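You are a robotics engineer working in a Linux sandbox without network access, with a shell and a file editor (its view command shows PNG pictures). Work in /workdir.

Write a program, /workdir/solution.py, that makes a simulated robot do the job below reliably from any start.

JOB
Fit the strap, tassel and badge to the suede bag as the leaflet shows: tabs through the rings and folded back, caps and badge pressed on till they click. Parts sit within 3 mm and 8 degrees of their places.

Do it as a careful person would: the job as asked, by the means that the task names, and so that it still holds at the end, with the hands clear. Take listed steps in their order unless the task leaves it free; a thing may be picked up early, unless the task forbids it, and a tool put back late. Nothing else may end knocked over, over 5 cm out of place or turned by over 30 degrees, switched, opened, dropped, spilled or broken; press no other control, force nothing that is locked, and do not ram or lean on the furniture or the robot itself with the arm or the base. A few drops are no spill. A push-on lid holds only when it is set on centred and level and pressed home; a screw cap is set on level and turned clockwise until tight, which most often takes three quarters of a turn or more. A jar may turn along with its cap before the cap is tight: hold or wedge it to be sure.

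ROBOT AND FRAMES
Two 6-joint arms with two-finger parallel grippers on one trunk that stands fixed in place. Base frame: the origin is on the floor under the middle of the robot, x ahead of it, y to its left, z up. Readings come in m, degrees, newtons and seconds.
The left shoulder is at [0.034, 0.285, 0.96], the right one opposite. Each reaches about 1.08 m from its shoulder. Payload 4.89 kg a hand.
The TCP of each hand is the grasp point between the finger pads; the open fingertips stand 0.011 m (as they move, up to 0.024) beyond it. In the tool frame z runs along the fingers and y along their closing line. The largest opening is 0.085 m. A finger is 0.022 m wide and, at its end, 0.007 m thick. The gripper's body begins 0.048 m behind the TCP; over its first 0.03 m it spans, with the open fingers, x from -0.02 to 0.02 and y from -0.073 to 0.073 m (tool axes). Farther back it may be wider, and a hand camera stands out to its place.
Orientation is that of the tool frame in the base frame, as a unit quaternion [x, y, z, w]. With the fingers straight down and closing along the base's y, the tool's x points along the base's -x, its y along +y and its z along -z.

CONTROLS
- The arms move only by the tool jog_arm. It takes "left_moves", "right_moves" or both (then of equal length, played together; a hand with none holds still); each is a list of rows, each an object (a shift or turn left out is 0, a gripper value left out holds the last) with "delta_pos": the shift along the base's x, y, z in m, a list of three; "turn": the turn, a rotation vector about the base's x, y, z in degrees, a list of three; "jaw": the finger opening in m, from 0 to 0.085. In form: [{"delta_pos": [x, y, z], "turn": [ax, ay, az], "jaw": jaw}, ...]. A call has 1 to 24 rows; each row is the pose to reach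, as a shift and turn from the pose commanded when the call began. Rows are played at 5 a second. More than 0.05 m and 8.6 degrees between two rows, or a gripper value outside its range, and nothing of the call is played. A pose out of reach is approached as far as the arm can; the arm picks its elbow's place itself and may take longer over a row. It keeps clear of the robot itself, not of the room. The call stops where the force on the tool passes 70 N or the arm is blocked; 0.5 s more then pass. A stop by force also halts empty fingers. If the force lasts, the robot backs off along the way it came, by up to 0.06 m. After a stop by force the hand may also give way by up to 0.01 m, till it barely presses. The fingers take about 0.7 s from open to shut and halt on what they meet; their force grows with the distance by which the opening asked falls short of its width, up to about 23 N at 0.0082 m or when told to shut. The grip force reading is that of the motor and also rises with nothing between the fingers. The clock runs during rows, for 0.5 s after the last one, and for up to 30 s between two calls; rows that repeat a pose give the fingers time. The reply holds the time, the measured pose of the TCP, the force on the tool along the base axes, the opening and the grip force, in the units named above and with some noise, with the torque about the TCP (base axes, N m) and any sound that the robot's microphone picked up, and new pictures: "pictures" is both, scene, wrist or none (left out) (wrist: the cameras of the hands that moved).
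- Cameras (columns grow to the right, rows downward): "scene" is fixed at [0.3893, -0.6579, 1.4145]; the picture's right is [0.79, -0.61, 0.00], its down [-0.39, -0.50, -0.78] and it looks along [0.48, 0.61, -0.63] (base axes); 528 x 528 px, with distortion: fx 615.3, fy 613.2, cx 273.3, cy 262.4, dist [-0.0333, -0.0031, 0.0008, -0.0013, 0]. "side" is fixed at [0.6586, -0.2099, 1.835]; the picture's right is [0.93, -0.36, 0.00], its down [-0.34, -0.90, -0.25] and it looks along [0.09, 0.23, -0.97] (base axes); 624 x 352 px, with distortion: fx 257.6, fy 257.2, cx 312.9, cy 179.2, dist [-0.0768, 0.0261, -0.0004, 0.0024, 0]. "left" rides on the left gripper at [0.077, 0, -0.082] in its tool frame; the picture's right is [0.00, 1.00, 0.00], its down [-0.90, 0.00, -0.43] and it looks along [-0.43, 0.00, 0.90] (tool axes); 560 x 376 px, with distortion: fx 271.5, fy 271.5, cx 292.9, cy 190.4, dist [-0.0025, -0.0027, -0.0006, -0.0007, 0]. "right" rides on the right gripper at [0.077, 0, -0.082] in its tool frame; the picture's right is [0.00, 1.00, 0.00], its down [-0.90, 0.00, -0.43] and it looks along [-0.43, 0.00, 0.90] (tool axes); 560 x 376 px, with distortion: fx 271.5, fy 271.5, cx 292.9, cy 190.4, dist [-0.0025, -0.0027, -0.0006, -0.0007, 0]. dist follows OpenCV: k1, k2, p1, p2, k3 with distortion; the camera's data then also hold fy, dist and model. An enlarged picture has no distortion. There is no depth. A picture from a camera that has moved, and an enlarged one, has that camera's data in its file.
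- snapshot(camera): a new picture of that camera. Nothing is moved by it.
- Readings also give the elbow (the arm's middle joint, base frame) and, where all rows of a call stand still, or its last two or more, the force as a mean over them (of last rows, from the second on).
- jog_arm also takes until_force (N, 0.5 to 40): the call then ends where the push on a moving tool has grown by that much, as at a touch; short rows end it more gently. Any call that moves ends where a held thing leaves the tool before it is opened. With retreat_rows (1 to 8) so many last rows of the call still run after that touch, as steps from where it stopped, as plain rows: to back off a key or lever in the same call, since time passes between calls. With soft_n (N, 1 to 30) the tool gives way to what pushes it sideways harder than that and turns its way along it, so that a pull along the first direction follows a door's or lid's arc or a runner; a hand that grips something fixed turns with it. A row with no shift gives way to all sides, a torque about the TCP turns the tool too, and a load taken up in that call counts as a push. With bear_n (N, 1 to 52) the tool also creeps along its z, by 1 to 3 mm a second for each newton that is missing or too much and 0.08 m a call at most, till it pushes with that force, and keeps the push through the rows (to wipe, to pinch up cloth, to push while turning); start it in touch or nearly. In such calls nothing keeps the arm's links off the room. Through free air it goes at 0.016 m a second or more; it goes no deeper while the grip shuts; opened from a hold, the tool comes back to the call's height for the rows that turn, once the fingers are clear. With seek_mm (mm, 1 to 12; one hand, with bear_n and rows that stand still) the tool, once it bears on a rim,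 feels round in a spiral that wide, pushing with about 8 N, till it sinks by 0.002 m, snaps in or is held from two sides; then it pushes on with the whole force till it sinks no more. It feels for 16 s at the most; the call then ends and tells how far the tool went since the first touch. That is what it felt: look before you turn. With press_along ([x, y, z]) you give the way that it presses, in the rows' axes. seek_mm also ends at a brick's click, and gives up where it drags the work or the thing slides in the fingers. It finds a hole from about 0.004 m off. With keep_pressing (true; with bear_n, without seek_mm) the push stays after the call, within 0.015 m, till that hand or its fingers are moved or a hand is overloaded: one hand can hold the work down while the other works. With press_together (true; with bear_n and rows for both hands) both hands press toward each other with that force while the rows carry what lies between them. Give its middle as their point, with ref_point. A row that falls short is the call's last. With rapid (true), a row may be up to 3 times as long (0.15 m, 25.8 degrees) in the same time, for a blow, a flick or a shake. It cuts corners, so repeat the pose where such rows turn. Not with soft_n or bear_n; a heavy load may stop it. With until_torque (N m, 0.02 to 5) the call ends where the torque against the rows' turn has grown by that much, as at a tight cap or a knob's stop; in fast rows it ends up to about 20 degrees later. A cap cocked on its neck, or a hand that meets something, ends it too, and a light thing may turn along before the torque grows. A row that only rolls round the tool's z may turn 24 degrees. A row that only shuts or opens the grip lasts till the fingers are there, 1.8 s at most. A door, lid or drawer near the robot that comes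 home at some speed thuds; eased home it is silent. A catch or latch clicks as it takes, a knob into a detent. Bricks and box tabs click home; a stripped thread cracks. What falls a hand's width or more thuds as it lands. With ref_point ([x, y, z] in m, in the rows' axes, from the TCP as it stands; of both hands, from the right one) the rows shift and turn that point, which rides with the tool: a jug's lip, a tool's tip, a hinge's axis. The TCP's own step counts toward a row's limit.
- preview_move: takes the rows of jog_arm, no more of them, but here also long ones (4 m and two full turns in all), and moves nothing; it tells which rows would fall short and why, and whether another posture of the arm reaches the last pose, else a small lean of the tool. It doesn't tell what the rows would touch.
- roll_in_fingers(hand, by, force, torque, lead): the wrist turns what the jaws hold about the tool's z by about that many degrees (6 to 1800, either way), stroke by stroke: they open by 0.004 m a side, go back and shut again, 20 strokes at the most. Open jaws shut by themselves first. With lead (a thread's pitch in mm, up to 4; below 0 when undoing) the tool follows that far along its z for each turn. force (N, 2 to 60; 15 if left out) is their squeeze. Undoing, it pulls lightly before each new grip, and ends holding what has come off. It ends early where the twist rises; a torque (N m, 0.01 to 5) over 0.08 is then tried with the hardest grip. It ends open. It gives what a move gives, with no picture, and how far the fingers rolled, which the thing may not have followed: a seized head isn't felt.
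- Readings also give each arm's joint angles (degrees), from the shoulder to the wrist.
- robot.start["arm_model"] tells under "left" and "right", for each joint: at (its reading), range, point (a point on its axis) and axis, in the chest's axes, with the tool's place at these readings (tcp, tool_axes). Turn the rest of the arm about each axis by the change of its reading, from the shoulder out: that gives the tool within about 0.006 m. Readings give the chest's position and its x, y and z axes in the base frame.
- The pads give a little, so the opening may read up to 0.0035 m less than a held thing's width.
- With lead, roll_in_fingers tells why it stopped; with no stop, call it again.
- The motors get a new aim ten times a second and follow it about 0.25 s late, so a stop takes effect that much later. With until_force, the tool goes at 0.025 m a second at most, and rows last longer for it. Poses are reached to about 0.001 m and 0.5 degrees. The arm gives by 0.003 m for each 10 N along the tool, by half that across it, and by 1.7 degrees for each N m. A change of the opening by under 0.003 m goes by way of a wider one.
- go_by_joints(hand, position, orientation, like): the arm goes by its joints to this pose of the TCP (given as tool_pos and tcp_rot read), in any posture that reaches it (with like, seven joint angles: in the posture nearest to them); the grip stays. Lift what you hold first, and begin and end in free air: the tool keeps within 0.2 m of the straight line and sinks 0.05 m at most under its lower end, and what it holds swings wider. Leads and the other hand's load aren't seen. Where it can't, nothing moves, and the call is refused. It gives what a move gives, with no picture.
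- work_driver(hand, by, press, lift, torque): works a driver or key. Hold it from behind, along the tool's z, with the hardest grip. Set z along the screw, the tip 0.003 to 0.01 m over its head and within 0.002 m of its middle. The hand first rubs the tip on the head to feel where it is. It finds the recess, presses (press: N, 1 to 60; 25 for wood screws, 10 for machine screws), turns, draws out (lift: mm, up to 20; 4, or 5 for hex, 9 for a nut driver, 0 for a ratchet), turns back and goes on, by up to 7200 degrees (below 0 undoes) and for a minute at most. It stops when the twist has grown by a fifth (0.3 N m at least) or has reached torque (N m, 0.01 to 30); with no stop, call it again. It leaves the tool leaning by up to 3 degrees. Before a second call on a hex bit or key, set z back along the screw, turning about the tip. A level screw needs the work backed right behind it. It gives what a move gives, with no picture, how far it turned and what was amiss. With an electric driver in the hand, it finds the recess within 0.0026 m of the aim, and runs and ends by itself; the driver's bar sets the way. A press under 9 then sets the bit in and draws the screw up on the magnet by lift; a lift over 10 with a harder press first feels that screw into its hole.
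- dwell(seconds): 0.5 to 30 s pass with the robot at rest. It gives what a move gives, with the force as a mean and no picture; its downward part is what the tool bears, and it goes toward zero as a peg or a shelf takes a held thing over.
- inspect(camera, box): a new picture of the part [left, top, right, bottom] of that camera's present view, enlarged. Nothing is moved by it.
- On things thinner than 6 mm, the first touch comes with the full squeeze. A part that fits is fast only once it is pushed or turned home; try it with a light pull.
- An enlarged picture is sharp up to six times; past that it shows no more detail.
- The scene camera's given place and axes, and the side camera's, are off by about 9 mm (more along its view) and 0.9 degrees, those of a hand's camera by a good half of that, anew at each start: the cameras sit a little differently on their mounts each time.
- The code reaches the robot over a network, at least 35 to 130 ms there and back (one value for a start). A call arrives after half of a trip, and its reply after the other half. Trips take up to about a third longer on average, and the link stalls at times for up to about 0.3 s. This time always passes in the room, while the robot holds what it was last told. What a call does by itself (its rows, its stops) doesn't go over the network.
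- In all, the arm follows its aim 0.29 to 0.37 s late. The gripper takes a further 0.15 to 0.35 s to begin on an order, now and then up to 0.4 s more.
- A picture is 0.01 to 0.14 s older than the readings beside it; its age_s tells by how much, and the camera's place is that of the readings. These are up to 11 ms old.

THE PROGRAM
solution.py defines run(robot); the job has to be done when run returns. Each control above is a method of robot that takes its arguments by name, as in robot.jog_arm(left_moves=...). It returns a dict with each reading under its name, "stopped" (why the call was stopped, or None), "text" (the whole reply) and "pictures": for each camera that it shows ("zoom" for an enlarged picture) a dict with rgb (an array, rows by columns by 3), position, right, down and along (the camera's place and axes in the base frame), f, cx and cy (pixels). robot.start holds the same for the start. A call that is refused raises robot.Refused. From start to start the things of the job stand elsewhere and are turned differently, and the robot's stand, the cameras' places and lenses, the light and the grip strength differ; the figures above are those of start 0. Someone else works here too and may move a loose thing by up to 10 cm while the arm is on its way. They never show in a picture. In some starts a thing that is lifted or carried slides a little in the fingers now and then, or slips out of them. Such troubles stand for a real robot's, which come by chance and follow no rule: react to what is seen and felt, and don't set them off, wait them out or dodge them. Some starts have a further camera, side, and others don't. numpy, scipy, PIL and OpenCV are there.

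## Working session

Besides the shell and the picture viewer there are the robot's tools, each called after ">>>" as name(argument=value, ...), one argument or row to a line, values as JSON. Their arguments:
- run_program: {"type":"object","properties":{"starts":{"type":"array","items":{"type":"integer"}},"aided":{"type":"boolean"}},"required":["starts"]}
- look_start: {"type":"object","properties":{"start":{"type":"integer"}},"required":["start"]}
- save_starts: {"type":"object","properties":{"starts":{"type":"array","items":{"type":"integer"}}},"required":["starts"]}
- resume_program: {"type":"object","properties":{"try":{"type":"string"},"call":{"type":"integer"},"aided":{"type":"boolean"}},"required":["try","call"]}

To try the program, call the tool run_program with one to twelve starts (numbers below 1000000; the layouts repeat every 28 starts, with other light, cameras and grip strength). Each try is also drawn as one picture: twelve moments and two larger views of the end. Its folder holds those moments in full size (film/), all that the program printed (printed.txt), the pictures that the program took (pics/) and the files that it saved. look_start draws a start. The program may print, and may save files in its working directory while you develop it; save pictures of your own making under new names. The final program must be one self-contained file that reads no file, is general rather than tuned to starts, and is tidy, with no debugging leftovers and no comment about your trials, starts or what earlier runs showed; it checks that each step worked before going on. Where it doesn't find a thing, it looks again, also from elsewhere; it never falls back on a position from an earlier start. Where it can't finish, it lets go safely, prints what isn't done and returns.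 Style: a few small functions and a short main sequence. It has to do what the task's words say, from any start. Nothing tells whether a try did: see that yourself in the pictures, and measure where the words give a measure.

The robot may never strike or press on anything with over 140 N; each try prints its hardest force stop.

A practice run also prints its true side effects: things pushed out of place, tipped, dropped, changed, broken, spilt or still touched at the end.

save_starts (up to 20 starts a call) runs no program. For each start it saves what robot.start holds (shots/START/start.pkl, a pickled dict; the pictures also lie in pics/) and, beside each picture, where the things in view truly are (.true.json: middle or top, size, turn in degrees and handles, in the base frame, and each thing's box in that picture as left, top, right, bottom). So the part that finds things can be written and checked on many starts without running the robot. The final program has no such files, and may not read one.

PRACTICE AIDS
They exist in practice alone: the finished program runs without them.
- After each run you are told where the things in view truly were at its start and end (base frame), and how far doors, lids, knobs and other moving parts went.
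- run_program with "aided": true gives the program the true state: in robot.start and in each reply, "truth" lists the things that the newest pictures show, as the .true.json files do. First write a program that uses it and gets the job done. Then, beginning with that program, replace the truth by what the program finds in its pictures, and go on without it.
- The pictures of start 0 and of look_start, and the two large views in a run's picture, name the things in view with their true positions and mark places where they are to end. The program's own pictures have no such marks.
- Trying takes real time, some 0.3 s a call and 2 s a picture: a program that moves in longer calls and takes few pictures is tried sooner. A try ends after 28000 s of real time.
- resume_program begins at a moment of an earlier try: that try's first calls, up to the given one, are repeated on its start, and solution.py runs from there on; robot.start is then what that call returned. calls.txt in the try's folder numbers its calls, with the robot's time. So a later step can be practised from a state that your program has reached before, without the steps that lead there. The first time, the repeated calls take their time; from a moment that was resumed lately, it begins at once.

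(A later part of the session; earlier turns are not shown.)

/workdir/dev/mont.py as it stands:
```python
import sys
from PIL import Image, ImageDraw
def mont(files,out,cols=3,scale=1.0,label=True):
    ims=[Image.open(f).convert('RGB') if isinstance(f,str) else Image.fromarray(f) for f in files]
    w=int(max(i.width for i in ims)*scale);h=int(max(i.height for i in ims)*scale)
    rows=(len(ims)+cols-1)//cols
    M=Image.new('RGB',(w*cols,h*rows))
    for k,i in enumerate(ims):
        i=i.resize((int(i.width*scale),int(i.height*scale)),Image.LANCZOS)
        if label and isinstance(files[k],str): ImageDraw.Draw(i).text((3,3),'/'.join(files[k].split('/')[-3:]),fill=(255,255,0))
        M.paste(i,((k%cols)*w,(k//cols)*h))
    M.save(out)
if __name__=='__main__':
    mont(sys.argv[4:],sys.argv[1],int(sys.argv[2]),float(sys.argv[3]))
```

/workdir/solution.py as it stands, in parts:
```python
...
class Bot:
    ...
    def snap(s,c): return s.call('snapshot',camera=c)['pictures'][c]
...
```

```bash
cd /workdir; for d in runs/006*; do cat $d/printed.txt | tr -s ' ' | sed 's/(.... *hand): the force on the tool changed.*along as th/F/'; done
```

```text
Tue Dec 22 15:48:21 2026
1 t1.9 (2.4s) l [0.6649 0.1269 0.9212] e[-0.4491 0.8708 1.2 ] r[-0. 0.1 0.1] F [0.9, 0.0, -0.6] w 0.0 []
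2 t5.2 (3.9s) r [ 0.8876 -0.0681 0.9324] e[-33.0509 -14.0708 12.4 ] r[ 0.2 -0.2 -0.7] F [0.0, -1.0, -0.6] w 0.0 ['right hand out of reach, approached as far as the arm can: row 12 (row 12: joint 3 at its end (1 is at the shoulder); short by 0.039 m and 1.0 degrees']
Tue Dec 22 15:48:29 2026
 
Traceback (most recent call last):
 File "solution.py", line 145, in run
 try: {-171:testA,-5:testB,-100:testC}[b.by](b)
 ~~~~~~~~~~~~~~~~~~~~~~~~~~~~~~~~~~~~~~^^^
 File "solution.py", line 77, in testA
 stroke(9,89,c,c+[-0.02,0.02,0],(0.168,0.07,-30)) if 0 else stroke2(b,c)
 ~~~~~~~^^^^^
 File "solution.py", line 91, in stroke2
 stroke(9,-71,c,c+[-0.02,0.02,0],(-0.10,0.120,0))
 ~~~~~~^^^^^^^^^^^^^^^^^^^^^^^^^^^^^^^^^^^^^^^^^^
 File "solution.py", line 84, in stroke
 b.path({h:[(P(a0+6,c0,sg,z),O(a0)) for z in (0.88,0.84,0.82,0.80)] for h,sg in H})
 ~~~~~~^^^^^^^^^^^^^^^^^^^^^^^^^^^^^^^^^^^^^^^^^^^^^^^^^^^^^^^^^^^^^^^^^^^^^^^^^^^^
 File "solution.py", line 56, in path
 r=s.call('jog_arm',**a,**k)
 File "solution.py", line 14, in call
 t=time.time(); r=getattr(s.r,name)(**k); s.n+=1
 ~~~~~~~~~~~~~~~~~^^^^^
Refused: row 1 steps farther than a row can; nothing moved
Tue Dec 22 15:48:26 2026
1 t3.0 (2.7s) l [0.7588 0.2588 0.8194] e[-0.1373 -0.4661 -0.6 ] r[-0.1 0.1 0.1] F [-0.3, 0.8, -0.5] w 0.0452 []
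2 t4.0 (1.6s) l [0.7591 0.2592 0.7667] e[ 0.1627 -0.0661 0.7 ] r[-0.1 0. 0.1] F [-0.1, -0.2, -0.1] w 0.0452 []
3 t6.1 (4.6s) l [0.7593 0.2597 0.7667] F [0.3, 0.6, -0.6] w 0.0239 []
4 t8.7 (9.2s) l [0.6999 0.3005 1.0999] e[-0.1 0.5 -0.1] r[-0.1 -0.1 -0.2] F [0.1, 1.0, -0.6] w 0.0239 []
5 t10.6 (6.2s) l [0.6986 0.3994 1.308 ] e[-1.4 -0.6 -2. ] r[-0.3 0. 0.4] F [0.2, 0.4, 0.4] w 0.0239 []
 strap rin [-124.7 512.1 1287. ] 5.0 1; strap rin [-83.7 663.2 799. ] -127.0 89;
 strap rin [-124.7 512.1 1287. ] 5.0 1; strap rin [-108.9 653. 792. ] 127.0 82;
9 t13.7 (4.8s) l [0.6997 0.3004 1.2007] e[-0.3 0.4 0.7] r[ 0.4 0.1 -0.1] F [0.5, 0.5, -0.5] w 0.0239 []
 strap rin [-115. 413.5 1180. ] 5.0 1; strap rin [-132. 526.5 746. ] 62.0 180;
10 t16.6 (10.0s) l [ 0.6992 -0.0166 0.921 ] e[ 0.4447 -0.033 1. ] r[-0.1 0.1 -0.1] F [1.0, 0.2, -0.4] w 0.0239 []
 strap rin [-88.3 96.7 900. ] 5.0 1; strap rin [-127.2 529.9 746. ] 34.0 180;
12 t17.5 (2.9s) l [ 0.6982 -0.0163 0.8948] e[-0.5553 0.267 -0.2 ] r[-0.1 0.1 0.1] F [0.6, 0.3, 0.3] w 0.0239 []
 strap rin [-90.4 97.5 873. ] 0.0 1; strap rin [-127.2 529.9 746. ] 34.0 180; left leat [-90.5 75.4 831. ] 0.0; middle le [ -0.2 30.1 821. ] -0.0; right lea [ 90.1 76.1 831. ] 0.0;
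14 t18.7 (3.6s) l [ 0.7007 -0.0167 0.8505] e[ 1.9447 -0.133 0.5 ] F [0.3, 0.7, -0.9] w 0.0239 []
15 t19.5 (2.7s) l [ 0.699 -0.0114 0.8271] e[-0.1911 0.186 0.1 ] F [-0.3, 0.0, -0.3] w 0.0239 []
16 t21.4 (6.0s) l [ 0.6994 -0.0122 0.8142] e[ 0.2089 -0.614 4.2 ] F [-0.9, 2.5, 6.2] w 0.0239 []
 strap rin [-89.8 102.5 799. ] 0.0 14; strap rin [-129.3 530.7 746. ] 41.0 180; left leat [-90.5 75.4 831. ] 0.0; middle le [ -0.2 30.1 821. ] -0.0; right lea [ 90.1 76.1 831. ] 0.0;
17 t23.1 (5.2s) l [ 0.6994 -0.0123 0.8141] F [0.4, -0.3, 0.3] w 0.045 []
18 t24.4 (3.1s) l [ 0.6986 -0.0115 0.9145] e[-0.5911 0.086 -5.5 ] F [0.8, 0.0, -0.4] w 0.045 []
 strap rin [-89.8 101.5 799. ] 5.0 24; strap rin [-129.4 531.7 746. ] 43.0 180; left leat [-90.5 75.4 831. ] -0.1; middle le [ -0.2 30.1 821. ] -0.0; right lea [ 90.1 76.1 831. ] 0.0;
{'name': 'strap ring', 'centre': [0.696, 0.404, 0.746], 'size': [0.04, 0.068, 0.012], 'yaw': 38.0, 'tilt': 180, 'foot_top_z': [0.74, 0.752]}
22 t27.6 (3.1s) l [0.7197 0.2991 0.9212] e[-0.3 -0.9 1.2] r[ 0.1 -0.6 -0.1] F [0.4, 0.0, 0.3] w 0.045 []
23 t31.5 (4.2s) l [0.6866 0.4175 0.8195] e[ 0.4506 0.8918 -0.5 ] r[-0.3 -0. 0.2] F [0.2, -0.4, -1.0] w 0.045 []
24 t32.6 (1.6s) l [0.6852 0.4167 0.7672] e[-0.9494 0.0918 1.2 ] r[ 0.1 -0.1 0. ] F [0.2, 0.6, 0.5] w 0.045 []
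25 t34.5 (2.5s) l [0.6853 0.4167 0.7672] F [0.0, 0.3, -0.2] w 0.0383 []
26 t36.0 (4.1s) l [0.6872 0.367 0.8988] e[ 1.0506 0.3918 -1.2 ] F [0.3, -0.3, -0.6] w 0.0383 []
27 t39.9 (12.2s) l [0.7817 0.1913 0.9298] e[-0.4099 -0.8766 -0.2 ] r[-0.2 -0.2 -0.1] F [0.4, 0.5, -0.7] w 0.0383 []
 strap rin [-89.8 101.5 799. ] 4.0 24; strap rin [-42.1 325.6 909. ] -85.0 180;
29 t42.8 (8.8s) l [ 0.8636 -0.0011 0.9003] e[-14.4703 31.155 5.3 ] r[ -0.6 -0.1 -11.6] F [-0.3, -0.2, -0.5] w 0.0383 ['left hand out of reach, approached as far as the arm can: row 10 (row 10: joint 3 at its end (1 is at the shoulder); short by 0.012 m and 4.0 degrees)']
 strap rin [-89.8 101.5 799. ] 4.0 24; strap rin [ 69.8 125.5 879. ] -12.0 179; right lea [ 90.1 76.1 831. ] 0.0; middle le [ -0.1 29.1 821. ] -0.0; left leat [-90.5 75.4 831. ] -0.3;
31 t43.7 (2.8s) l [ 0.8647 -0.0054 0.891 ] e[-13.3703 26.855 41. ] F [-0.4, 0.3, -0.1] w 0.0383 ['left hand out of reach, approached as far as the arm can: row 1 (row 1: joint 3 at its end (1 is at the shoulder); short by 0.021 m and 0.0 degrees)']
32 t44.8 (3.6s) l [ 0.8684 -0.0152 0.8586] e[-10.1061 12.074 31.6 ] F [0.6, -0.1, -0.9] w 0.0383 ['left hand out of reach, approached as far as the arm can: row 2 (row 2: joint 3 at its end (1 is at the shoulder); short by 0.035 m and 0.0 degrees)']
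33 t47.2 (7.8s) l [ 0.8714 -0.0204 0.8365] e[-7.1061 6.874 26.5 ] F [-0.1, 0.4, 0.2] w 0.0383 ['left hand out of reach, approached as far as the arm can: row 9 (row 9: joint 3 at its end (1 is at the shoulder); short by 0.004 m and 0.0 degrees)']
 strap rin [-89.8 101.5 799. ] 4.0 24; strap rin [ 79.4 107.3 816. ] -12.0 179; right lea [ 89.8 57. 823. ] 42.7; middle le [ -0.1 29.1 821. ] -0.0; left leat [-90.5 75.4 831. ] -0.5;
34 t48.5 (3.2s) l [ 0.8718 -0.0208 0.8365] F [0.5, -0.8, -0.5] w 0.0458 []
35 t49.4 (1.8s) l [ 0.8714 -0.0205 0.8464] e[ -7.1061 6.774 -73.6 ] F [-0.1, -0.2, -0.2] w 0.0458 ['left hand out of reach, approached as far as the arm can: row 1 (row 1: joint 3 at its end (1 is at the shoulder); short by 0.019 m and 0.0 degrees)']
 strap rin [-89.8 101.5 799. ] 4.0 24; strap rin [ 96.6 93.8 816. ] -55.0 128; right lea [ 89.7 58. 824. ] 41.6; middle le [ -0.1 29.1 821. ] -0.0; left leat [-90.5 75.4 831. ] -0.5;
38 t51.3 (1.4s) l [0.7958 0.0617 0.9983] e[-0.1954 -0.558 -1.7 ] F [-0.1, -0.4, -0.1] w 0.0458 []
 strap rin [-89.8 101.5 799. ] 4.0 24; strap rin [ 96.6 93.8 816. ] -55.0 128; left leat [-90.5 75.4 831. ] -0.5; right lea [ 89.7 58. 824. ] 41.6; middle le [ -0.1 29.1 821. ] -0.0;
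Tue Dec 22 15:50:42 2026
 
Tue Dec 22 15:48:26 2026
{'name': 'red tassel', 'centre': [0.668, -0.437, 0.756], 'size': [0.04, 0.087, 0.016], 'yaw': 49.0, 'tilt': 0, 'foot_top_z': [0.748, 0.765]}
1 t1.9 (1.7s) r [ 0.6768 -0.4449 0.8199] e[-0.2565 -0.0273 -0.1 ] r[-0.3 0.2 -0.1] F [0.3, -0.4, -0.5] w 0.0401 []
3 t3.0 (1.2s) r [ 0.6769 -0.4452 0.7753] e[-0.1565 -0.3273 0.3 ] r[ 0.3 -0.1 -0.1] F [0.5, 0.7, 0.0] w 0.0401 []
4 t4.6 (3.9s) r [ 0.6773 -0.4458 0.7788] F [-0.8, -1.4, 9.0] w 0.0 []
5 t5.7 (2.3s) r [ 0.6782 -0.4457 0.7884] e[ 1.1435 -0.8273 -111.6 ] r[ 0.3 -0.1 -52.5] F [0.3, -0.6, 0.0] w 0.0 ['stopped in row 3 (right hand): the held thing left the tool; the commanded pose is now the measured one']
7 t9.8 (4.8s) r [ 0.7125 -0.1193 0.8793] e[ -9.8798 -80.6412 -20.7 ] r[ 0. 0.2 31.6] F [-0.3, -0.1, -0.1] w 0.0 ['right hand out of reach, approached as far as the arm can: row 17 (row 17: joint 6 at its end (1 is at the shoulder); short by 0.021 m and 8.0 degrees']
8 t10.7 (1.1s) r [ 0.7126 -0.1193 0.8794] e[-11.7494 -80.2939 4.4 ] r[ 0.3 -0. 31.6] F [-0.6, 0.2, -0.7] w 0.0 ['right hand out of reach, approached as far as the arm can: row 1 (row 1: joint 6 at its end (1 is at the shoulder); short by 0.02 m and 8.0 degrees)']
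 red tasse [400.1 -6.7 756. ] 148.0 0; middle le [ -0.2 29.3 821. ] -0.0;
10 t12.2 (1.7s) r [ 0.716 -0.1036 0.8688] e[ -8.3494 -64.5939 38.8 ] F [-0.5, 0.3, -0.2] w 0.0 ['right hand out of reach, approached as far as the arm can: row 1 (row 1: joint 6 at its end (1 is at the shoulder); short by 0.012 m and 1.0 degrees)']
11 t14.5 (3.1s) r [ 0.7192 -0.0862 0.8524] e[ -4.1646 -47.3676 37.4 ] F [0.1, 0.6, -0.5] w 0.0 ['right hand out of reach, approached as far as the arm can: row 8 (row 8: joint 6 at its end (1 is at the shoulder); short by 0.005 m and 1.0 degrees)']
 red tasse [400.1 -6.7 756. ] 148.0 0; middle le [ -0.2 29.3 821. ] -0.0;
12 t15.9 (1.5s) r [ 0.7193 -0.0862 0.8526] F [-0.2, 0.8, 0.3] w 0.0403 []
13 t16.8 (1.4s) r [ 0.7216 -0.0717 0.8618] e[ -1.7646 -32.8676 -18.2 ] F [-0.3, -0.1, -0.2] w 0.0403 ['right hand out of reach, approached as far as the arm can: row 1 (row 1: joint 6 at its end (1 is at the shoulder); short by 0.011 m and 1.0 degrees)']
 red tasse [400.1 -6.7 756. ] 148.0 0; middle le [ -0.2 29.3 821. ] -0.0;
15 t18.7 (1.9s) r [ 0.7521 -0.046 0.8502] e[ 0.176 -2.1318 0.2 ] F [-0.1, -0.7, 0.4] w 0.0099 []
Tue Dec 22 15:48:54 2026
 
Traceback (most recent call last):
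 File "solution.py", line 145, in run
 try: {-171:testA,-5:testB,-100:testC}[b.by](b)
 ~~~~~~~~~~~~~~~~~~~~~~~~~~~~~~~~~~~~~~^^^
 File "solution.py", line 134, in testC
 b.path({h:[(bag(0,y,z),R) for y,z in((0.02,0.848),(0.03,0.845),(0.04,0.841),(0.047,0.837),(0.052,0.833))]});b.rel('tassel','mid')
 ~~~~~~^^^^^^^^^^^^^^^^^^^^^^^^^^^^^^^^^^^^^^^^^^^^^^^^^^^^^^^^^^^^^^^^^^^^^^^^^^^^^^^^^^^^^^^^^^^^^^^^^^^^^
 File "solution.py", line 56, in path
 r=s.call('jog_arm',**a,**k)
 File "solution.py", line 14, in call
 t=time.time(); r=getattr(s.r,name)(**k); s.n+=1
 ~~~~~~~~~~~~~~~~~^^^^^
Refused: row 1 steps farther than a row can; nothing moved
```

```bash
cd /workdir; mkdir -p src
cat > src/a_motion.py <<'E'
"""Fits the strap, the tassel and the badge to the suede bag, in the order of the leaflet."""
import itertools

import cv2
import numpy as np
from scipy import ndimage
from scipy.spatial.transform import Rotation


class Setback(Exception):
    """A step did not work out."""


# ---------------------------------------------------------------- frames

UP = np.array([0.0, 0.0, 1.0])


def shift(x=0.0, y=0.0, z=0.0):
    pose = np.eye(4)
    pose[:3, 3] = x, y, z
    return pose


def turn(x=0.0, y=0.0, z=0.0):
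    """The pose of a rotation vector, in degrees."""
    pose = np.eye(4)
    pose[:3, :3] = cv2.Rodrigues(np.radians([x, y, z]))[0]
    return pose


def inverse(pose):
    back = np.eye(4)
    back[:3, :3] = pose[:3, :3].T
    back[:3, 3] = -pose[:3, 3] @ pose[:3, :3]
    return back


def carry(pose, points):
    return np.asarray(points, float) @ pose[:3, :3].T + pose[:3, 3]


def turn_between(start, goal):
    """The rotation vector from one pose to another, in degrees about the base's axes."""
    return Rotation.from_matrix(goal[:3, :3] @ start[:3, :3].T).as_rotvec(degrees=True)


def gap(one, other):
    return float(np.linalg.norm(one[:3, 3] - other[:3, 3]))


def angle(one, other):
    return float(np.linalg.norm(turn_between(one, other)))


def heading(pose):
    return float(np.degrees(np.arctan2(pose[1, 0], pose[0, 0])))


def tilt(pose):
    return float(np.degrees(np.arccos(np.clip(pose[2, 2], -1, 1))))


def wrapped(degrees):
    return (degrees + 180) % 360 - 180


def unit(vector):
    return vector / (np.linalg.norm(vector, axis=-1, keepdims=True) + 1e-12)


def at_height(pose, z):
    return shift(z=z - pose[2, 3]) @ pose


def pointing(yaw, lean=0.0):
    """Fingers down, the camera behind them as seen along yaw, the tips swung ahead by lean."""
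    return turn(z=yaw) @ turn(y=180 - lean)


# ---------------------------------------------------------------- arms

SIDES = {"left": 1, "right": -1}
ARM_BASE = np.array([0.06, 0.42, 0.96])
ARM_SPAN, WRIST_OFFSET, WRIST_LINK, HAND_LENGTH = 0.811, 0.134, 0.1, 0.242
ROLL_LIMIT = 172
ROW_SHIFT, ROW_TURN, MOST_ROWS = 0.046, 8.2, 24


def wrist_axes(side, position, along):
    """The wrist's middle, the elbow's axis and the direction of the wrist's link."""
    wrist = position - HAND_LENGTH * along
    x, y, _ = wrist - ARM_BASE * (1, SIDES[side], 1)
    swing = np.arctan2(y, x) + SIDES[side] * np.arcsin(min(1.0, WRIST_OFFSET / np.hypot(x, y)))
    across = np.array([-np.sin(swing), np.cos(swing), 0.0])
    return wrist, across, unit(np.cross(along, across))


def wrist_roll(side, pose):
    link = wrist_axes(side, pose[:3, 3], pose[:3, 2])[2]
    return float(np.degrees(np.arctan2(link @ pose[:3, 1], -link @ pose[:3, 0])))


def rolled(side, position, along, roll):
    """The tool's pose at a position, with the fingers along a direction and the wrist so rolled."""
    link = wrist_axes(side, np.asarray(position), along)[2]
    pose = shift(*position)
    pose[:3, :3] = np.column_stack([-link, np.cross(link, along), along])
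    return pose @ turn(z=roll)


def spare_reach(side, pose):
    """How much farther the arm could stretch at a pose; below zero where it cannot take it."""
    wrist, across, link = wrist_axes(side, pose[:3, 3], pose[:3, 2])
    forearm_end = wrist - WRIST_LINK * link + SIDES[side] * WRIST_OFFSET * across
    if abs(wrist_roll(side, pose)) > ROLL_LIMIT or abs(across @ pose[:3, 2]) > 0.85 or forearm_end[2] < 0.83:
        return -1.0
    return ARM_SPAN - float(np.linalg.norm(forearm_end - ARM_BASE * (1, SIDES[side], 1)))


def between(side, start, goal, share):
    """A pose on the straight way, with the wrist rolling the way round that its joint allows."""
    position, along = ((1 - share) * start[:3, i] + share * goal[:3, i] for i in (3, 2))
    roll = (1 - share) * wrist_roll(side, start) + share * wrist_roll(side, goal)
    return rolled(side, position, unit(along), roll)


def route(side, poses, step):
    """Poses a row apart along the way through the given ones."""
    rows = []
    for start, goal in zip(poses, poses[1:]):
        coarse = [between(side, start, goal, share) for share in np.linspace(0, 1, 9)]
        sweep = 8 * max(angle(a, b) for a, b in zip(coarse, coarse[1:]))
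        count = int(max(gap(start, goal) / step, sweep / ROW_TURN)) + 1
        rows += [between(side, start, goal, (i + 1) / count) for i in range(count)]
    return rows


def tip_length(width):
    """How far the fingertips stand beyond the TCP at an opening."""
    return float(np.interp(width, [0, 0.02, 0.045, 0.065, 0.085], [0.0242, 0.024, 0.0217, 0.0175, 0.011]))


class Body:
    """The robot with its newest readings."""

    def __init__(self, robot):
        self.robot = robot
        self.reading = dict(robot.start)
        self.left, self.right = Hand(self, "left"), Hand(self, "right")
        self.hands = (self.right, self.left)

    def call(self, name, **arguments):
        reply = getattr(self.robot, name)(**arguments)
        self.reading.update(reply)
        return reply

    def play(self, routes, jaw=None, **options):
        """Plays a list of poses for each hand, together; returns the last reply."""
        count = max(map(len, routes.values()))
        origin = {hand: hand.pose for hand in routes}
        for first in range(0, count, MOST_ROWS):
            moves = {}
            for hand, poses in routes.items():
                part = [poses[min(i, len(poses) - 1)] for i in range(first, min(count, first + MOST_ROWS))]
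                moves[hand.side + "_moves"] = [
                    {"delta_pos": (pose - origin[hand])[:3, 3].tolist(),
                     "turn": turn_between(origin[hand], pose).tolist(),
                     **({} if jaw is None else {"jaw": float(jaw)})} for pose in part]
                origin[hand] = part[-1]
            reply = self.call("jog_arm", **moves, **options)
            if reply["stopped"]:
                break
        return reply


class Hand:
    """One arm with its gripper and its camera."""

    def __init__(self, body, side):
        self.body, self.side = body, side

    @property
    def pose(self):
        pose = shift(*self.body.reading[self.side + "_tool_pos"])
        pose[:3, :3] = Rotation.from_quat(self.body.reading[self.side + "_tcp_rot"]).as_matrix()
        return pose

    @property
    def width(self):
        return self.body.reading[self.side + "_width"]

    @property
    def force(self):
        return np.array(self.body.reading[self.side + "_contact_force"])

    def move(self, *poses, step=ROW_SHIFT, **options):
        return self.body.play({self: route(self.side, [self.pose, *poses], step)}, **options)

    def grip(self, jaw):
        return self.body.call("jog_arm", **{self.side + "_moves": [{"jaw": float(jaw)}]})
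E
cat > dev/devtools.py <<'E'

# ---- dev only
import time, pickle, re
np.set_printoptions(precision=4,suppress=True,linewidth=200)
class Spy:
    def __init__(s,robot,verbose=True):
        s._r=robot; s.start=robot.start; s.Refused=robot.Refused; s.n=0; s.log=[]; s.verbose=verbose; s.last=dict(robot.start); s.t0=time.time()
        s.truth=robot.start.get('truth',[])
    def __getattr__(s,name):
        def f(**k):
            r=getattr(s._r,name)(**k); s.n+=1; s.last.update(r); s.truth=r.get('truth',s.truth)
            if r.get('pictures'): s.log.append({**s.last,'n':s.n,'args':k})
            if s.verbose and 't' in r:
                ex=[re.sub(r'\(.... ?. hand\): the force on the tool changed.*','F',l)[:130] for l in r['text'].split('\n') if not l.startswith(('left_','right_','chest','t:','left joints','right joints'))]
                for h in ('left','right'):
                    if h+'_moves' in k: print(s.n,f"t{r['t']}",h[0],r[h+'_tool_pos'],'F',r[h+'_contact_force'],'w',r[h+'_width'],*ex)
            return r
        return f
    def things(s,name): return [t for t in s.truth if name in t['name']]
    def pose(s,t): return shift(*t['centre'])@turn(z=t['yaw'])
    def bag(s): t=s.things('bag')[0]; return at_height(s.pose(t)@shift(y=-0.005),0)
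    def rel(s,B,*names):
        print('   ',*[f"{t['name'][:9]} {(carry(inverse(B),t['centre'])*1000).round(1)} "+(str(t['now']) if 'now' in t else f"{wrapped(t.get('yaw',0)-heading(B)):.0f} {t.get('tilt')}")+';' for t in s.truth if any(n in t['name'] for n in names)])
    def save(s): pickle.dump(s.log,open('log.pkl','wb')); print('real',round(time.time()-s.t0))
def zoomat(body,hand,P,size):
    x=carry(inverse(hand.pose@shift(0.0765,0,-0.0813)@turn(y=-25.45)@turn(z=90)),P)
    u,v=285+271*x[0]/x[2],190+271*x[1]/x[2]; hh=min(376,271*size/x[2])/2; hw=hh*560/376
    u=np.clip(u,hw,560-hw);v=np.clip(v,hh,376-hh)
    body.call('inspect',camera=hand.side,box=[int(u-hw),int(v-hh),int(u+hw),int(v+hh)])
E
cat > dev/e5.py <<'E'
def testA(s,b,B):
    c=B[:3,3]
    def P(h,a,z):
        sg=SIDES[h.side]; tip=carry(shift(*c)@turn(z=a),[-0.10*sg,0.119*sg,z])
        return shift(*tip)@pointing(a,0 if sg>0 else 20)@shift(z=-0.024)
    b.play({h:route(h.side,[h.pose,P(h,15,0.9),P(h,15,0.775)],0.04) for h in b.hands},jaw=0)
    for a0,a1 in((15,-20),(-20,-55)):
        b.play({h:[P(h,a,0.775) for a in np.linspace(a0,a1,10)[1:]] for h in b.hands},pictures='scene'); s.rel(B,'bag')
    b.play({h:route(h.side,[h.pose,P(h,-50,0.775),P(h,-50,0.9)],0.04) for h in b.hands}); s.rel(B,'bag')
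def testC(s,b,B):
    h=b.right; up=lambda p,z: shift(z=z)@p; snap=lambda: b.call('snapshot',camera='right')
    T=s.pose(s.things('tassel')[0]); G=shift(0,0.014,0.018)@pointing(90)
    h.move(up(T@G,0.05),jaw=0.04); h.move(T@G); h.grip(0); snap()
    Q=B@shift(0,0.035-0.0415,0.804)@turn(z=180)@G
    print(wrist_roll('right',Q),spare_reach('right',Q))
    h.move(up(T@G,0.14),up(Q,0.08)); snap(); s.rel(B,'tassel','mid')
    h.move(up(Q,0.01)@shift(x=0.004)); h.move(up(Q,0.005));h.move(up(Q,-0.008),until_force=3,step=0.003); s.rel(B,'tassel','mid')
    h.grip(0.04); h.move(up(Q,0.06));snap();s.rel(B,'tassel','mid')
    F=lambda y,z,x=0: B@shift(x,y,z+0.024)@pointing(90)
    h.move(F(0.012,0.87),F(0.012,0.826),jaw=0.009)
    h.move(F(0.03,0.822),F(0.045,0.815),F(0.052,0.809),step=0.008);s.rel(B,'tassel','mid')
    h.move(F(0.052,0.798),until_force=8,step=0.003);s.rel(B,'tassel','mid')
    h.move(F(0.052,0.86));zoomat(b,h,carry(B,[0,0.02,0.8]),0.12);s.rel(B,'tassel','mid')
    caps=sorted([t['centre'] for t in s.start['truth'] if 'cap' in t['name'] and t['tilt']==0])
    def cap(c,x,y,mode):
        C=shift(*c)@shift(z=0.021)@pointing(0)
        h.move(at_height(h.pose,0.91),at_height(C,0.91),up(C,0.015),jaw=0.03); h.move(C); h.grip(0); zoomat(b,h,c,0.04); print(s.things('cap')[0]['centre'],c)
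        S=shift(*carry(B,[x,y,0.8145+0.021]))@pointing(0)
        h.move(at_height(C,0.91),at_height(S,0.91),up(S,0.006)); h.move(up(S,0.002)); zoomat(b,h,carry(B,[x,y,0.81]),0.04); s.rel(B,'cap')
        if mode==0:
            for f in (4,12,25):
                r=h.move(up(S,-0.02),until_force=f,step=0.002); s.rel(B,'cap')
        else:
            b.play({h:[h.pose]*6},bear_n=25,**({'seek_mm':3} if mode==2 else {})); s.rel(B,'cap')
        h.grip(0.03); h.move(up(S,0.02)); zoomat(b,h,carry(B,[x,y,0.81]),0.05); s.rel(B,'cap','tassel','mid','right l')
    cap(caps[0],0,0.052,0)
    h.move(F(0.052,0.88),F(0.095,0.88,0.09),F(0.095,0.84,0.09),jaw=0.009)
    h.move(F(0.075,0.838,0.09),F(0.052,0.822,0.09),F(0.042,0.809,0.09),step=0.01); h.move(F(0.042,0.798,0.09),until_force=8,step=0.003)
    cap(caps[1],0.09,0.053,1)
    cap(caps[2],0.092,0.031,2)
    T=s.pose([t for t in s.start['truth'] if 'badge' in t['name']][0]); G=shift(z=0.022)@pointing(0)
    Q=B@shift(0.075,-0.04,0.802)@G; print(wrist_roll('right',T@G),wrist_roll('right',Q))
    h.move(at_height(h.pose,0.91),at_height(T@G,0.91),up(T@G,0.015),jaw=0.035); h.move(T@G); h.grip(0)
    h.move(at_height(h.pose,0.91),at_height(Q,0.91),up(Q,0.012)); zoomat(b,h,carry(B,[0.075,-0.04,0.8]),0.06);h.move(up(Q,0.003)); s.rel(B,'badge')
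    for f in (4,12,25):
        r=h.move(up(Q,-0.02),until_force=f,step=0.002); s.rel(B,'badge')
    h.grip(0.035); h.move(up(Q,0.03)); zoomat(b,h,carry(B,[0.075,-0.04,0.8]),0.06); s.rel(B,'badge')
def run(robot):
    s=Spy(robot); b=Body(s); B=s.bag()
    try: {-171:testA}.get(round(heading(B)),testC)(s,b,B)
    finally: s.save(); print(' '*2000)
E
cat src/a_motion.py dev/devtools.py dev/e5.py > solution.py; python3 - <<'E'
import pickle
exec(open('solution.py').read())
for k in (0,5,9):
    d=pickle.load(open(f'shots/{k}/start.pkl','rb'))
    class R: start=d
    b=Body(R)
    for h in b.hands:
        j=d[h.side+'_joint angles']; print(j,wrist_roll(h.side,h.pose),ARM_SPAN-spare_reach(h.side,h.pose),np.sqrt(.425**2+.392**2+2*.425*.392*np.cos(np.radians(j[3]))),np.abs(rolled(h.side,h.pose[:3,3],h.pose[:3,2],wrist_roll(h.side,h.pose))-h.pose).max(),d['arm_model'][h.side]['point'][0])
E
```

```text
[8.7, -0.7, 0.0, 98.4, 97.7, 90.0, 8.7] 8.777929250797007 0.5346994944443287 0.5344287930894109 9.99866855977416e-13 [0.06, -0.42, 0.0]
[11.0, 1.6, 0.0, 95.3, 96.9, 90.0, 11.0] -11.039548935872155 0.5511782531602272 0.5509184334026278 1.000088900582341e-12 [0.06, 0.42, 0.0]
[-6.2, 13.0, 0.0, 84.8, 97.8, 90.0, -6.2] -6.15827803524704 0.6033978504260294 0.6037282300190213 1.000088900582341e-12 [0.06, -0.42, 0.0]
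[19.7, 19.5, 0.0, 87.3, 106.9, 90.0, 19.7] -19.725296139169586 0.5916263431937921 0.5915951904608868 1.000088900582341e-12 [0.06, 0.42, 0.0]
[-10.6, 8.7, 0.0, 94.8, 103.5, 90.1, -10.6] -10.615272535794304 0.5536262588545071 0.5535409132138948 9.99866855977416e-13 [0.06, -0.42, 0.0]
[17.3, 10.2, 0.0, 96.6, 106.8, 90.0, 17.3] -17.34689137960622 0.5442580597009254 0.5440514143495786 1.0001999228848035e-12 [0.06, 0.42, 0.0]
```

>>> run_program(
  starts=[0,13],
  aided=true,
)

```text
start 0: the program crashed; ended at 5 s after 3 calls; force stops 1, the hardest at 78 N; side effects: sb bag is still touched; picture: runs/007_start0/film.png
truly, at the start (base frame, m): tan suede bag middle [0.793, 0.036, 0.775], turned -171.0 degrees; red tassel middle [0.925, -0.384, 0.752], turned -135.0 degrees; strap ring middle [0.783, 0.494, 0.745], turned 6.0 degrees; strap ring middle [0.791, 0.277, 0.745], turned -19.0 degrees; rivet cap middle [0.724, -0.269, 0.754], turned 6.0 degrees; rivet cap middle [0.772, -0.401, 0.745], turned -120.0 degrees; rivet cap middle [0.95, -0.2, 0.747], turned -92.0 degrees; rivet cap middle [0.947, -0.297, 0.745], turned -61.0 degrees; rivet cap middle [0.695, -0.124, 0.747], turned -175.0 degrees; brass badge middle [0.832, -0.307, 0.761], turned -91.0 degrees; right leather tab middle [0.715, -0.047, 0.831], turned to 0.0 degrees (shut 90.0, open 0.0); middle leather tab middle [0.797, 0.012, 0.821], turned to -0.0 degrees (shut 90.0, open 0.0)
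truly, at the end (base frame, m): tan suede bag middle [0.793, 0.036, 0.775], turned -171.0 degrees; red tassel middle [0.925, -0.384, 0.752], turned -135.0 degrees; strap ring middle [0.783, 0.494, 0.745], turned 6.0 degrees; strap ring middle [0.791, 0.277, 0.745], turned -19.0 degrees; rivet cap middle [0.724, -0.269, 0.754], turned 6.0 degrees; rivet cap middle [0.772, -0.401, 0.745], turned -120.0 degrees; rivet cap middle [0.95, -0.2, 0.747], turned -92.0 degrees; rivet cap middle [0.947, -0.297, 0.745], turned -61.0 degrees; rivet cap middle [0.695, -0.124, 0.747], turned -175.0 degrees; brass badge middle [0.832, -0.307, 0.761], turned -91.0 degrees; left leather tab middle [0.892, -0.01, 0.829], turned to 20.4 degrees (shut 90.0, open 0.0); right leather tab middle [0.715, -0.047, 0.831], turned to 0.0 degrees (shut 90.0, open 0.0); rivet board middle [0.82, -0.257, 0.749], turned -91.0 degrees; leaflet middle [1.199, 0.088, 0.873], turned -80.0 degrees; looped shoulder strap middle [0.821, 0.498, 0.749], its own corners [[0.793, 0.511, 0.745], [0.785, 0.296, 0.746], [0.808, 0.288, 0.746], [0.769, 0.509, 0.745]], 100% lying open
truly, parts that move: right leather tab turns from 90 (shut) to 0 (open) degrees: 0 at the start, 0 to 0 on the way, 0 at the end; middle leather tab turns from 90 (shut) to 0 (open) degrees: -0 at the start, -0 to -0 on the way, 0 at the end; left leather tab turns from 90 (shut) to 0 (open) degrees: 20.4 at the start, 20.4 to 20.4 on the way, 20.4 at the end
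                                                                                                                                                                                                                                                                                                                                                                                                                                                                                                                                                                                                                                                                                                                                                                                                                                                                                                                                                                                                                                                                                                                                                                                                                                                                                                                          
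Traceback (most recent call last):
  File "solution.py", line 280, in run
    try: {-171:testA}.get(round(heading(B)),testC)(s,b,B)
         ~~~~~~~~~~~~~~~~~~~~~~~~~~~~~~~~~~~~~~~~~^^^^^^^
  File "solution.py", line 238, in testA
    b.play({h:[P(h,a,0.775) for a in np.linspace(a0,a1,10)[1:]] for h in b.hands},pictures='scene'); s.rel(B,'bag')
    ~~~~~~^^^^^^^^^^^^^^^^^^^^^^^^^^^^^^^^^^^^^^^^^^^^^^^^^^^^^^^^^^^^^^^^^^^^^^^^^^^^^^^^^^^^^^^^^
  File "solution.py", line 171, in play
    reply = self.call("jog_arm", **moves, **options)
  File "solution.py", line 154, in call
    reply = getattr(self.robot, name)(**arguments)
  File "solution.py", line 212, in f
    r=getattr(s._r,name)(**k); s.n+=1; s.last.update(r); s.truth=r.get('truth',s.truth)
Refused: row 1 steps farther than a row can; nothing moved

start 13: the program ran to its end; ended at 108 s after 67 calls; force stops 0; side effects: none; picture: runs/007_start13/film.png
truly, at the start (base frame, m): tan suede bag middle [0.779, -0.132, 0.775], turned -5.0 degrees; red tassel middle [0.613, -0.495, 0.747], turned -143.0 degrees; strap ring middle [0.744, 0.265, 0.745], turned -111.0 degrees; strap ring middle [0.63, 0.175, 0.756], turned 17.0 degrees; rivet cap middle [0.915, -0.53, 0.745], turned -114.0 degrees; rivet cap middle [0.77, -0.665, 0.745], turned -9.0 degrees; rivet cap middle [0.843, -0.385, 0.745], turned 152.0 degrees; rivet cap middle [0.631, -0.57, 0.745], turned -67.0 degrees; rivet cap middle [0.749, -0.453, 0.754], turned -9.0 degrees; brass badge middle [0.78, -0.57, 0.761], turned -90.0 degrees; left leather tab middle [0.695, -0.054, 0.831], turned to 0.0 degrees (shut 90.0, open 0.0); middle leather tab middle [0.781, -0.107, 0.821], turned to -0.0 degrees (shut 90.0, open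 0.0); rivet board middle [0.768, -0.52, 0.749], turned -90.0 degrees; looped shoulder strap middle [0.78, 0.147, 0.749], its own corners [[0.755, 0.248, 0.745], [0.625, 0.158, 0.766], [0.631, 0.16, 0.743], [0.764, 0.27, 0.745]], 91% lying open; right leather tab middle [0.875, -0.069, 0.831], turned to 0.0 degrees (shut 90.0, open 0.0)
truly, at the end (base frame, m): tan suede bag middle [0.779, -0.132, 0.775], turned -5.0 degrees; red tassel middle [0.779, -0.141, 0.804], turned 175.0 degrees; strap ring middle [0.744, 0.265, 0.745], turned -111.0 degrees; strap ring middle [0.63, 0.175, 0.756], turned 17.0 degrees; rivet cap middle [0.915, -0.53, 0.745], turned -114.0 degrees; rivet cap middle [0.873, -0.09, 0.81], turned -13.0 degrees; rivet cap middle [0.871, -0.112, 0.811], turned 155.0 degrees; rivet cap middle [0.631, -0.57, 0.745], turned -67.0 degrees; rivet cap middle [0.783, -0.084, 0.811], turned -14.0 degrees; brass badge middle [0.854, -0.184, 0.802], turned -4.0 degrees; right leather tab middle [0.873, -0.097, 0.803], turned to 90.0 degrees (shut 90.0, open 0.0); middle leather tab middle [0.783, -0.089, 0.803], turned to 90.0 degrees (shut 90.0, open 0.0); left leather tab middle [0.695, -0.054, 0.831], turned to -0.0 degrees (shut 90.0, open 0.0); leaflet middle [1.133, -0.083, 0.873], turned -90.0 degrees; looped shoulder strap middle [0.78, 0.147, 0.749], its own corners [[0.755, 0.248, 0.745], [0.625, 0.158, 0.766], [0.631, 0.16, 0.743], [0.764, 0.27, 0.745]], 91% lying open; rivet board middle [0.768, -0.522, 0.749], turned -90.0 degrees
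truly, parts that move: left leather tab turns from 90 (shut) to 0 (open) degrees: 0 at the start, 0 to 0 on the way, -0 at the end; middle leather tab turns from 90 (shut) to 0 (open) degrees: -0 at the start, -0 to 90 on the way, 90 at the end; right leather tab turns from 90 (shut) to 0 (open) degrees: 0 at the start, 0 to 90 on the way, 90 at the end
.6] w 0.0181 stopped in row 5 F
    brass bad [ 79.2 -40.3 803. ] 0 1;
63 t103.2 r [0.8504, -0.1837, 0.8233] F [0.4, -0.5, 0.7] w 0.0181 stopped in row 5 F
    brass bad [ 79.2 -40.3 802. ] 0 0;
64 t105.6 r [0.851, -0.1834, 0.8228] F [0.4, 0.2, 3.8] w 0.0181 stopped in row 9 F
    brass bad [ 80.2 -40.2 802. ] 0 2;
65 t106.9 r [0.8498, -0.1838, 0.8218] F [-0.7, 0.7, -0.3] w 0.0349
66 t107.8 r [0.8503, -0.183, 0.854] F [-0.3, -0.3, -0.2] w 0.0349
    brass bad [ 79.2 -40.3 802. ] 1 10;
real 198
```

```bash
cd /workdir; for d in runs/007*; do cat $d/printed.txt | tr -s ' '; done;  python3 dev/mont.py v/a.png 4 0.7 $(ls runs/007_start13/pics/*.png | grep -v 000_ | tail -12)
```

```text
1 t3.9 l [0.6671, 0.1322, 0.8156] F [-5.6, 10.9, 35.0] w 0.0
1 t3.9 r [0.9115, -0.0517, 0.8095] F [-1.1, -4.7, 20.1] w 0.0001
2 t5.0 l [0.6689, 0.1347, 0.8138] F [-3.4, 3.3, 6.8] w 0.0 stops so far: 1, the hardest at 78 N stopped in row 3 (left hand): the force on the tool passed its limit at 78 N (the readings are from after the stop); the commanded
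2 t5.0 r [0.9091, -0.056, 0.8064] F [-4.3, -2.5, 6.6] w 0.0001 stops so far: 1, the hardest at 78 N stopped in row 3 (left hand): the force on the tool passed its limit at 78 N (the readings are from after the stop); the commanded
 tan suede [ 0. 5. 775.] 0 0;
real 9
 
Traceback (most recent call last):
 File "solution.py", line 280, in run
 try: {-171:testA}.get(round(heading(B)),testC)(s,b,B)
 ~~~~~~~~~~~~~~~~~~~~~~~~~~~~~~~~~~~~~~~~~^^^^^^^
 File "solution.py", line 238, in testA
 b.play({h:[P(h,a,0.775) for a in np.linspace(a0,a1,10)[1:]] for h in b.hands},pictures='scene'); s.rel(B,'bag')
 ~~~~~~^^^^^^^^^^^^^^^^^^^^^^^^^^^^^^^^^^^^^^^^^^^^^^^^^^^^^^^^^^^^^^^^^^^^^^^^^^^^^^^^^^^^^^^^^
 File "solution.py", line 171, in play
 reply = self.call("jog_arm", **moves, **options)
 File "solution.py", line 154, in call
 reply = getattr(self.robot, name)(**arguments)
 File "solution.py", line 212, in f
 r=getattr(s._r,name)(**k); s.n+=1; s.last.update(r); s.truth=r.get('truth',s.truth)
Refused: row 1 steps farther than a row can; nothing moved
1 t2.1 r [0.6199, -0.5068, 0.8146] F [0.6, -0.7, 0.1] w 0.04
2 t3.1 r [0.6238, -0.5053, 0.7704] F [1.3, 1.9, 12.2] w 0.0413
3 t4.4 r [0.6236, -0.5058, 0.7712] F [-1.5, 0.7, 14.9] w 0.0152
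105.01071080641563 0.15123890462536715
5 t8.4 r [0.7758, -0.1578, 0.8962] F [0.7, 0.2, -0.1] w 0.0152
 red tasse [ -1.3 -3.1 873. ] -180 1; middle le [ -0.2 30.1 821. ] -0.0;
7 t10.4 r [0.7771, -0.1525, 0.8317] F [1.0, -0.7, 1.0] w 0.0152
8 t11.3 r [0.7772, -0.1561, 0.829] F [0.9, 1.9, 6.8] w 0.0152
9 t12.4 r [0.7772, -0.157, 0.8285] F [0.8, 1.4, 1.9] w 0.0152 stopped in row 3 F
 red tasse [ 0.7 -3. 805. ] -180 2; middle le [ -0.2 30.1 821. ] 0.0;
10 t13.7 r [0.7772, -0.1571, 0.8285] F [-0.4, -0.1, 0.1] w 0.0402
11 t14.8 r [0.7775, -0.1573, 0.8819] F [-0.5, 0.0, 0.3] w 0.0402
 red tasse [ 0.7 -3. 804. ] -180 2; middle le [ -0.2 30.1 821. ] 0.0;
13 t20.1 r [0.7791, -0.1249, 0.85] F [0.0, 0.0, -0.6] w 0.0085
14 t22.4 r [0.7831, -0.0856, 0.8335] F [-0.9, 0.0, -0.2] w 0.0085
 red tasse [ 0.7 -3. 804. ] -180 2; middle le [ 0.2 48.2 806. ] 82.1;
15 t24.0 r [0.7832, -0.0852, 0.8286] F [0.5, -0.2, 1.2] w 0.0085 heard: click stopped in row 4 F
 red tasse [ 0.7 -3. 804. ] -180 1; middle le [ 0.2 48.2 803. ] 89.9;
16 t25.1 r [0.7827, -0.0856, 0.8838] F [0.2, -0.9, 0.7] w 0.0085
 red tasse [ 0.7 -3. 804. ] -180 1; middle le [ 0.2 48.2 803. ] 89.3;
18 t28.8 r [0.7488, -0.4531, 0.7904] F [0.4, 0.2, 0.5] w 0.0305
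19 t29.7 r [0.7499, -0.4521, 0.7756] F [-0.1, 0.2, -0.4] w 0.0305
20 t31.2 r [0.7499, -0.4522, 0.7751] F [0.4, -0.3, 0.3] w 0.0136
[0.915, -0.53, 0.745] [0.749, -0.453, 0.754]
22 t34.7 r [0.7819, -0.0855, 0.8412] F [0.9, 0.3, -0.3] w 0.0136
23 t35.7 r [0.7831, -0.0853, 0.837] F [-0.2, -0.5, -0.6] w 0.0136
 rivet cap [ 170.2 -379.6 745. ] -109 0; rivet cap [ 37.5 -526.8 745. ] -4 0; rivet cap [ 85.8 -241.5 745. ] 157 0; rivet cap [-109.3 -444.2 745. ] -62 180; rivet cap [ -1.1 52.1 816. ] -5 1;
25 t37.1 r [0.7831, -0.0855, 0.8354] F [-0.1, -0.3, 1.9] w 0.0136 stopped in row 4 F
 rivet cap [ 170.2 -379.6 745. ] -109 0; rivet cap [ 37.5 -526.8 745. ] -4 0; rivet cap [ 85.8 -241.5 745. ] 157 0; rivet cap [-109.3 -444.2 745. ] -62 180; rivet cap [ -1.1 52.1 814. ] -6 1;
26 t38.8 r [0.7837, -0.0856, 0.8349] F [1.0, -0.8, 0.4] w 0.0136 stopped in row 5 F
 rivet cap [ 170.2 -379.6 745. ] -109 0; rivet cap [ 37.5 -526.8 745. ] -4 0; rivet cap [ 85.8 -241.5 745. ] 157 0; rivet cap [-109.3 -444.2 745. ] -62 180; rivet cap [ -1.1 52.1 814. ] -5 1;
27 t41.8 r [0.7846, -0.0843, 0.8291] F [1.9, 1.1, 3.3] w 0.0136 stopped in row 10 F
 rivet cap [ 170.2 -379.6 745. ] -109 0; rivet cap [ 37.5 -526.8 745. ] -4 0; rivet cap [ 85.8 -241.5 745. ] 157 0; rivet cap [-109.3 -444.2 745. ] -62 180; rivet cap [ -0.2 53.2 811. ] -9 3;
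28 t43.9 r [0.7848, -0.0841, 0.8292] F [-0.4, 0.9, -0.2] w 0.0296
29 t44.9 r [0.7822, -0.0858, 0.8535] F [0.3, 0.4, 0.2] w 0.0296
 red tasse [ 0.7 -3. 804. ] -180 1; rivet cap [ 170.2 -379.6 745. ] -109 0; rivet cap [ 37.5 -526.8 745. ] -4 0; rivet cap [ 85.8 -241.5 745. ] 157 0; rivet cap [-109.3 -444.2 745. ] -62 180; rivet cap [ -0.2 53.2 811. ] -9 0; middle le [ 0.2 48.2 803. ] 90.0; right lea [ 90.1 76.1 831. ] -0.0;
31 t48.7 r [0.877, -0.0514, 0.8657] F [0.6, -0.2, 0.3] w 0.0095
32 t50.8 r [0.8707, -0.1028, 0.8328] F [-0.3, -0.2, 0.4] w 0.0095 heard: click
33 t52.3 r [0.8716, -0.1024, 0.8285] F [-0.2, -0.3, 1.0] w 0.0095 stopped in row 4 F
34 t56.5 r [0.7702, -0.6645, 0.7807] F [0.1, 0.2, -0.1] w 0.0296
35 t57.4 r [0.7701, -0.6655, 0.7667] F [0.5, 1.0, 0.1] w 0.0296
36 t58.7 r [0.7705, -0.6645, 0.7666] F [-0.9, 0.2, 0.5] w 0.0134
[0.915, -0.53, 0.745] [0.77, -0.665, 0.745]
38 t64.1 r [0.8721, -0.0931, 0.8417] F [-0.5, -0.6, 0.0] w 0.0134
39 t65.0 r [0.873, -0.0919, 0.8379] F [0.2, -0.4, -0.2] w 0.0134
 rivet cap [ 170.2 -379.6 745. ] -109 0; rivet cap [ 90.2 53. 816. ] -4 0; rivet cap [ 85.8 -241.5 745. ] 157 0; rivet cap [-109.3 -444.2 745. ] -62 180; rivet cap [ -0.2 53.2 811. ] -9 0;
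41 t66.9 r [0.8737, -0.0919, 0.8287] F [-1.9, -2.0, 19.7] w 0.0134
 rivet cap [ 170.2 -379.6 745. ] -109 0; rivet cap [ 90.2 53. 814. ] -9 1; rivet cap [ 85.8 -241.5 745. ] 157 0; rivet cap [-109.3 -444.2 745. ] -62 180; rivet cap [ -0.2 53.2 811. ] -9 0;
42 t69.0 r [0.8736, -0.0913, 0.8284] F [-0.2, 1.6, -1.8] w 0.0296
43 t69.9 r [0.8725, -0.0933, 0.8432] F [-0.2, -0.2, 0.6] w 0.0296
 red tasse [ 0.8 -4. 804. ] -180 1; rivet cap [ 170.2 -379.6 745. ] -109 0; rivet cap [ 91.3 51.1 812. ] -7 35; rivet cap [ 85.8 -241.5 745. ] 157 0; rivet cap [-109.3 -444.2 745. ] -62 180; rivet cap [ -0.2 53.2 811. ] -9 0; right lea [ 90.6 48.1 803. ] 90.0; middle le [ 0.2 48.2 803. ] 90.0;
45 t73.0 r [0.8434, -0.3841, 0.7815] F [1.0, 0.4, 0.9] w 0.0296
46 t73.9 r [0.8427, -0.3852, 0.7663] F [0.0, -0.2, 0.4] w 0.0296
47 t75.2 r [0.8427, -0.3853, 0.7661] F [0.4, 0.2, -0.2] w 0.0134
[0.915, -0.53, 0.745] [0.843, -0.385, 0.745]
49 t78.3 r [0.8729, -0.113, 0.8417] F [0.3, 0.4, -0.4] w 0.0134
50 t79.2 r [0.8726, -0.1152, 0.8371] F [0.5, -0.6, -0.1] w 0.0134
 rivet cap [ 170.2 -379.6 745. ] -109 0; rivet cap [ 91.3 51.1 812. ] -7 35; rivet cap [ 92.2 30.1 816. ] 158 0; rivet cap [-109.3 -444.2 745. ] -62 180; rivet cap [ -0.2 53.2 811. ] -9 0;
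52 t86.1 r [0.8721, -0.1121, 0.8317] F [-3.3, -1.4, 3.3] w 0.0134 the right tool went since the first touch: [-0.0007, 0.0032, -0.0035] heard: snap stopped in row 6 (right hand): it sank and bears again, or is held from two sides; the commanded pose is now the measured one
 rivet cap [ 170.2 -379.6 745. ] -109 0; rivet cap [ 90. 55. 810.] -8 0; rivet cap [ 90.8 34. 811. ] 161 10; rivet cap [-109.3 -444.2 745. ] -62 180; rivet cap [ -0.2 53.2 811. ] -9 0;
53 t87.8 r [0.872, -0.113, 0.8314] F [-1.1, -2.6, 0.4] w 0.03
54 t88.6 r [0.8742, -0.1132, 0.8543] F [0.4, -0.2, -0.1] w 0.0295
 red tasse [ 0.8 -4. 804. ] -180 1; rivet cap [ 170.2 -379.6 745. ] -109 0; rivet cap [ 90. 55. 810.] -8 0; rivet cap [ 89.9 32.9 811. ] 160 0; rivet cap [-109.3 -444.2 745. ] -62 180; rivet cap [ -0.2 53.2 811. ] -9 0; right lea [ 90.6 48.1 803. ] 90.0; middle le [ 0.2 48.2 803. ] 90.0;
67.73383166809705 12.325483495257906
56 t92.8 r [0.7797, -0.5703, 0.7996] F [-0.1, 0.0, -0.6] w 0.0349
57 t93.7 r [0.7798, -0.5697, 0.7829] F [0.4, 0.0, 0.3] w 0.0349
58 t95.2 r [0.78, -0.5698, 0.7827] F [-0.4, -0.1, -0.6] w 0.0181
59 t99.2 r [0.8492, -0.183, 0.8348] F [0.5, -0.1, -0.3] w 0.0181
61 t100.1 r [0.8503, -0.1835, 0.8276] F [-0.6, -0.3, -0.9] w 0.0181
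 brass bad [ 79.2 -40.3 807. ] 0 1;
62 t101.6 r [0.8505, -0.1835, 0.8237] F [0.0, 0.2, 1.6] w 0.0181 stopped in row 5 F
 brass bad [ 79.2 -40.3 803. ] 0 1;
63 t103.2 r [0.8504, -0.1837, 0.8233] F [0.4, -0.5, 0.7] w 0.0181 stopped in row 5 F
 brass bad [ 79.2 -40.3 802. ] 0 0;
64 t105.6 r [0.851, -0.1834, 0.8228] F [0.4, 0.2, 3.8] w 0.0181 stopped in row 9 F
 brass bad [ 80.2 -40.2 802. ] 0 2;
65 t106.9 r [0.8498, -0.1838, 0.8218] F [-0.7, 0.7, -0.3] w 0.0349
66 t107.8 r [0.8503, -0.183, 0.854] F [-0.3, -0.3, -0.2] w 0.0349
 brass bad [ 79.2 -40.3 802. ] 1 10;
real 198
 
```

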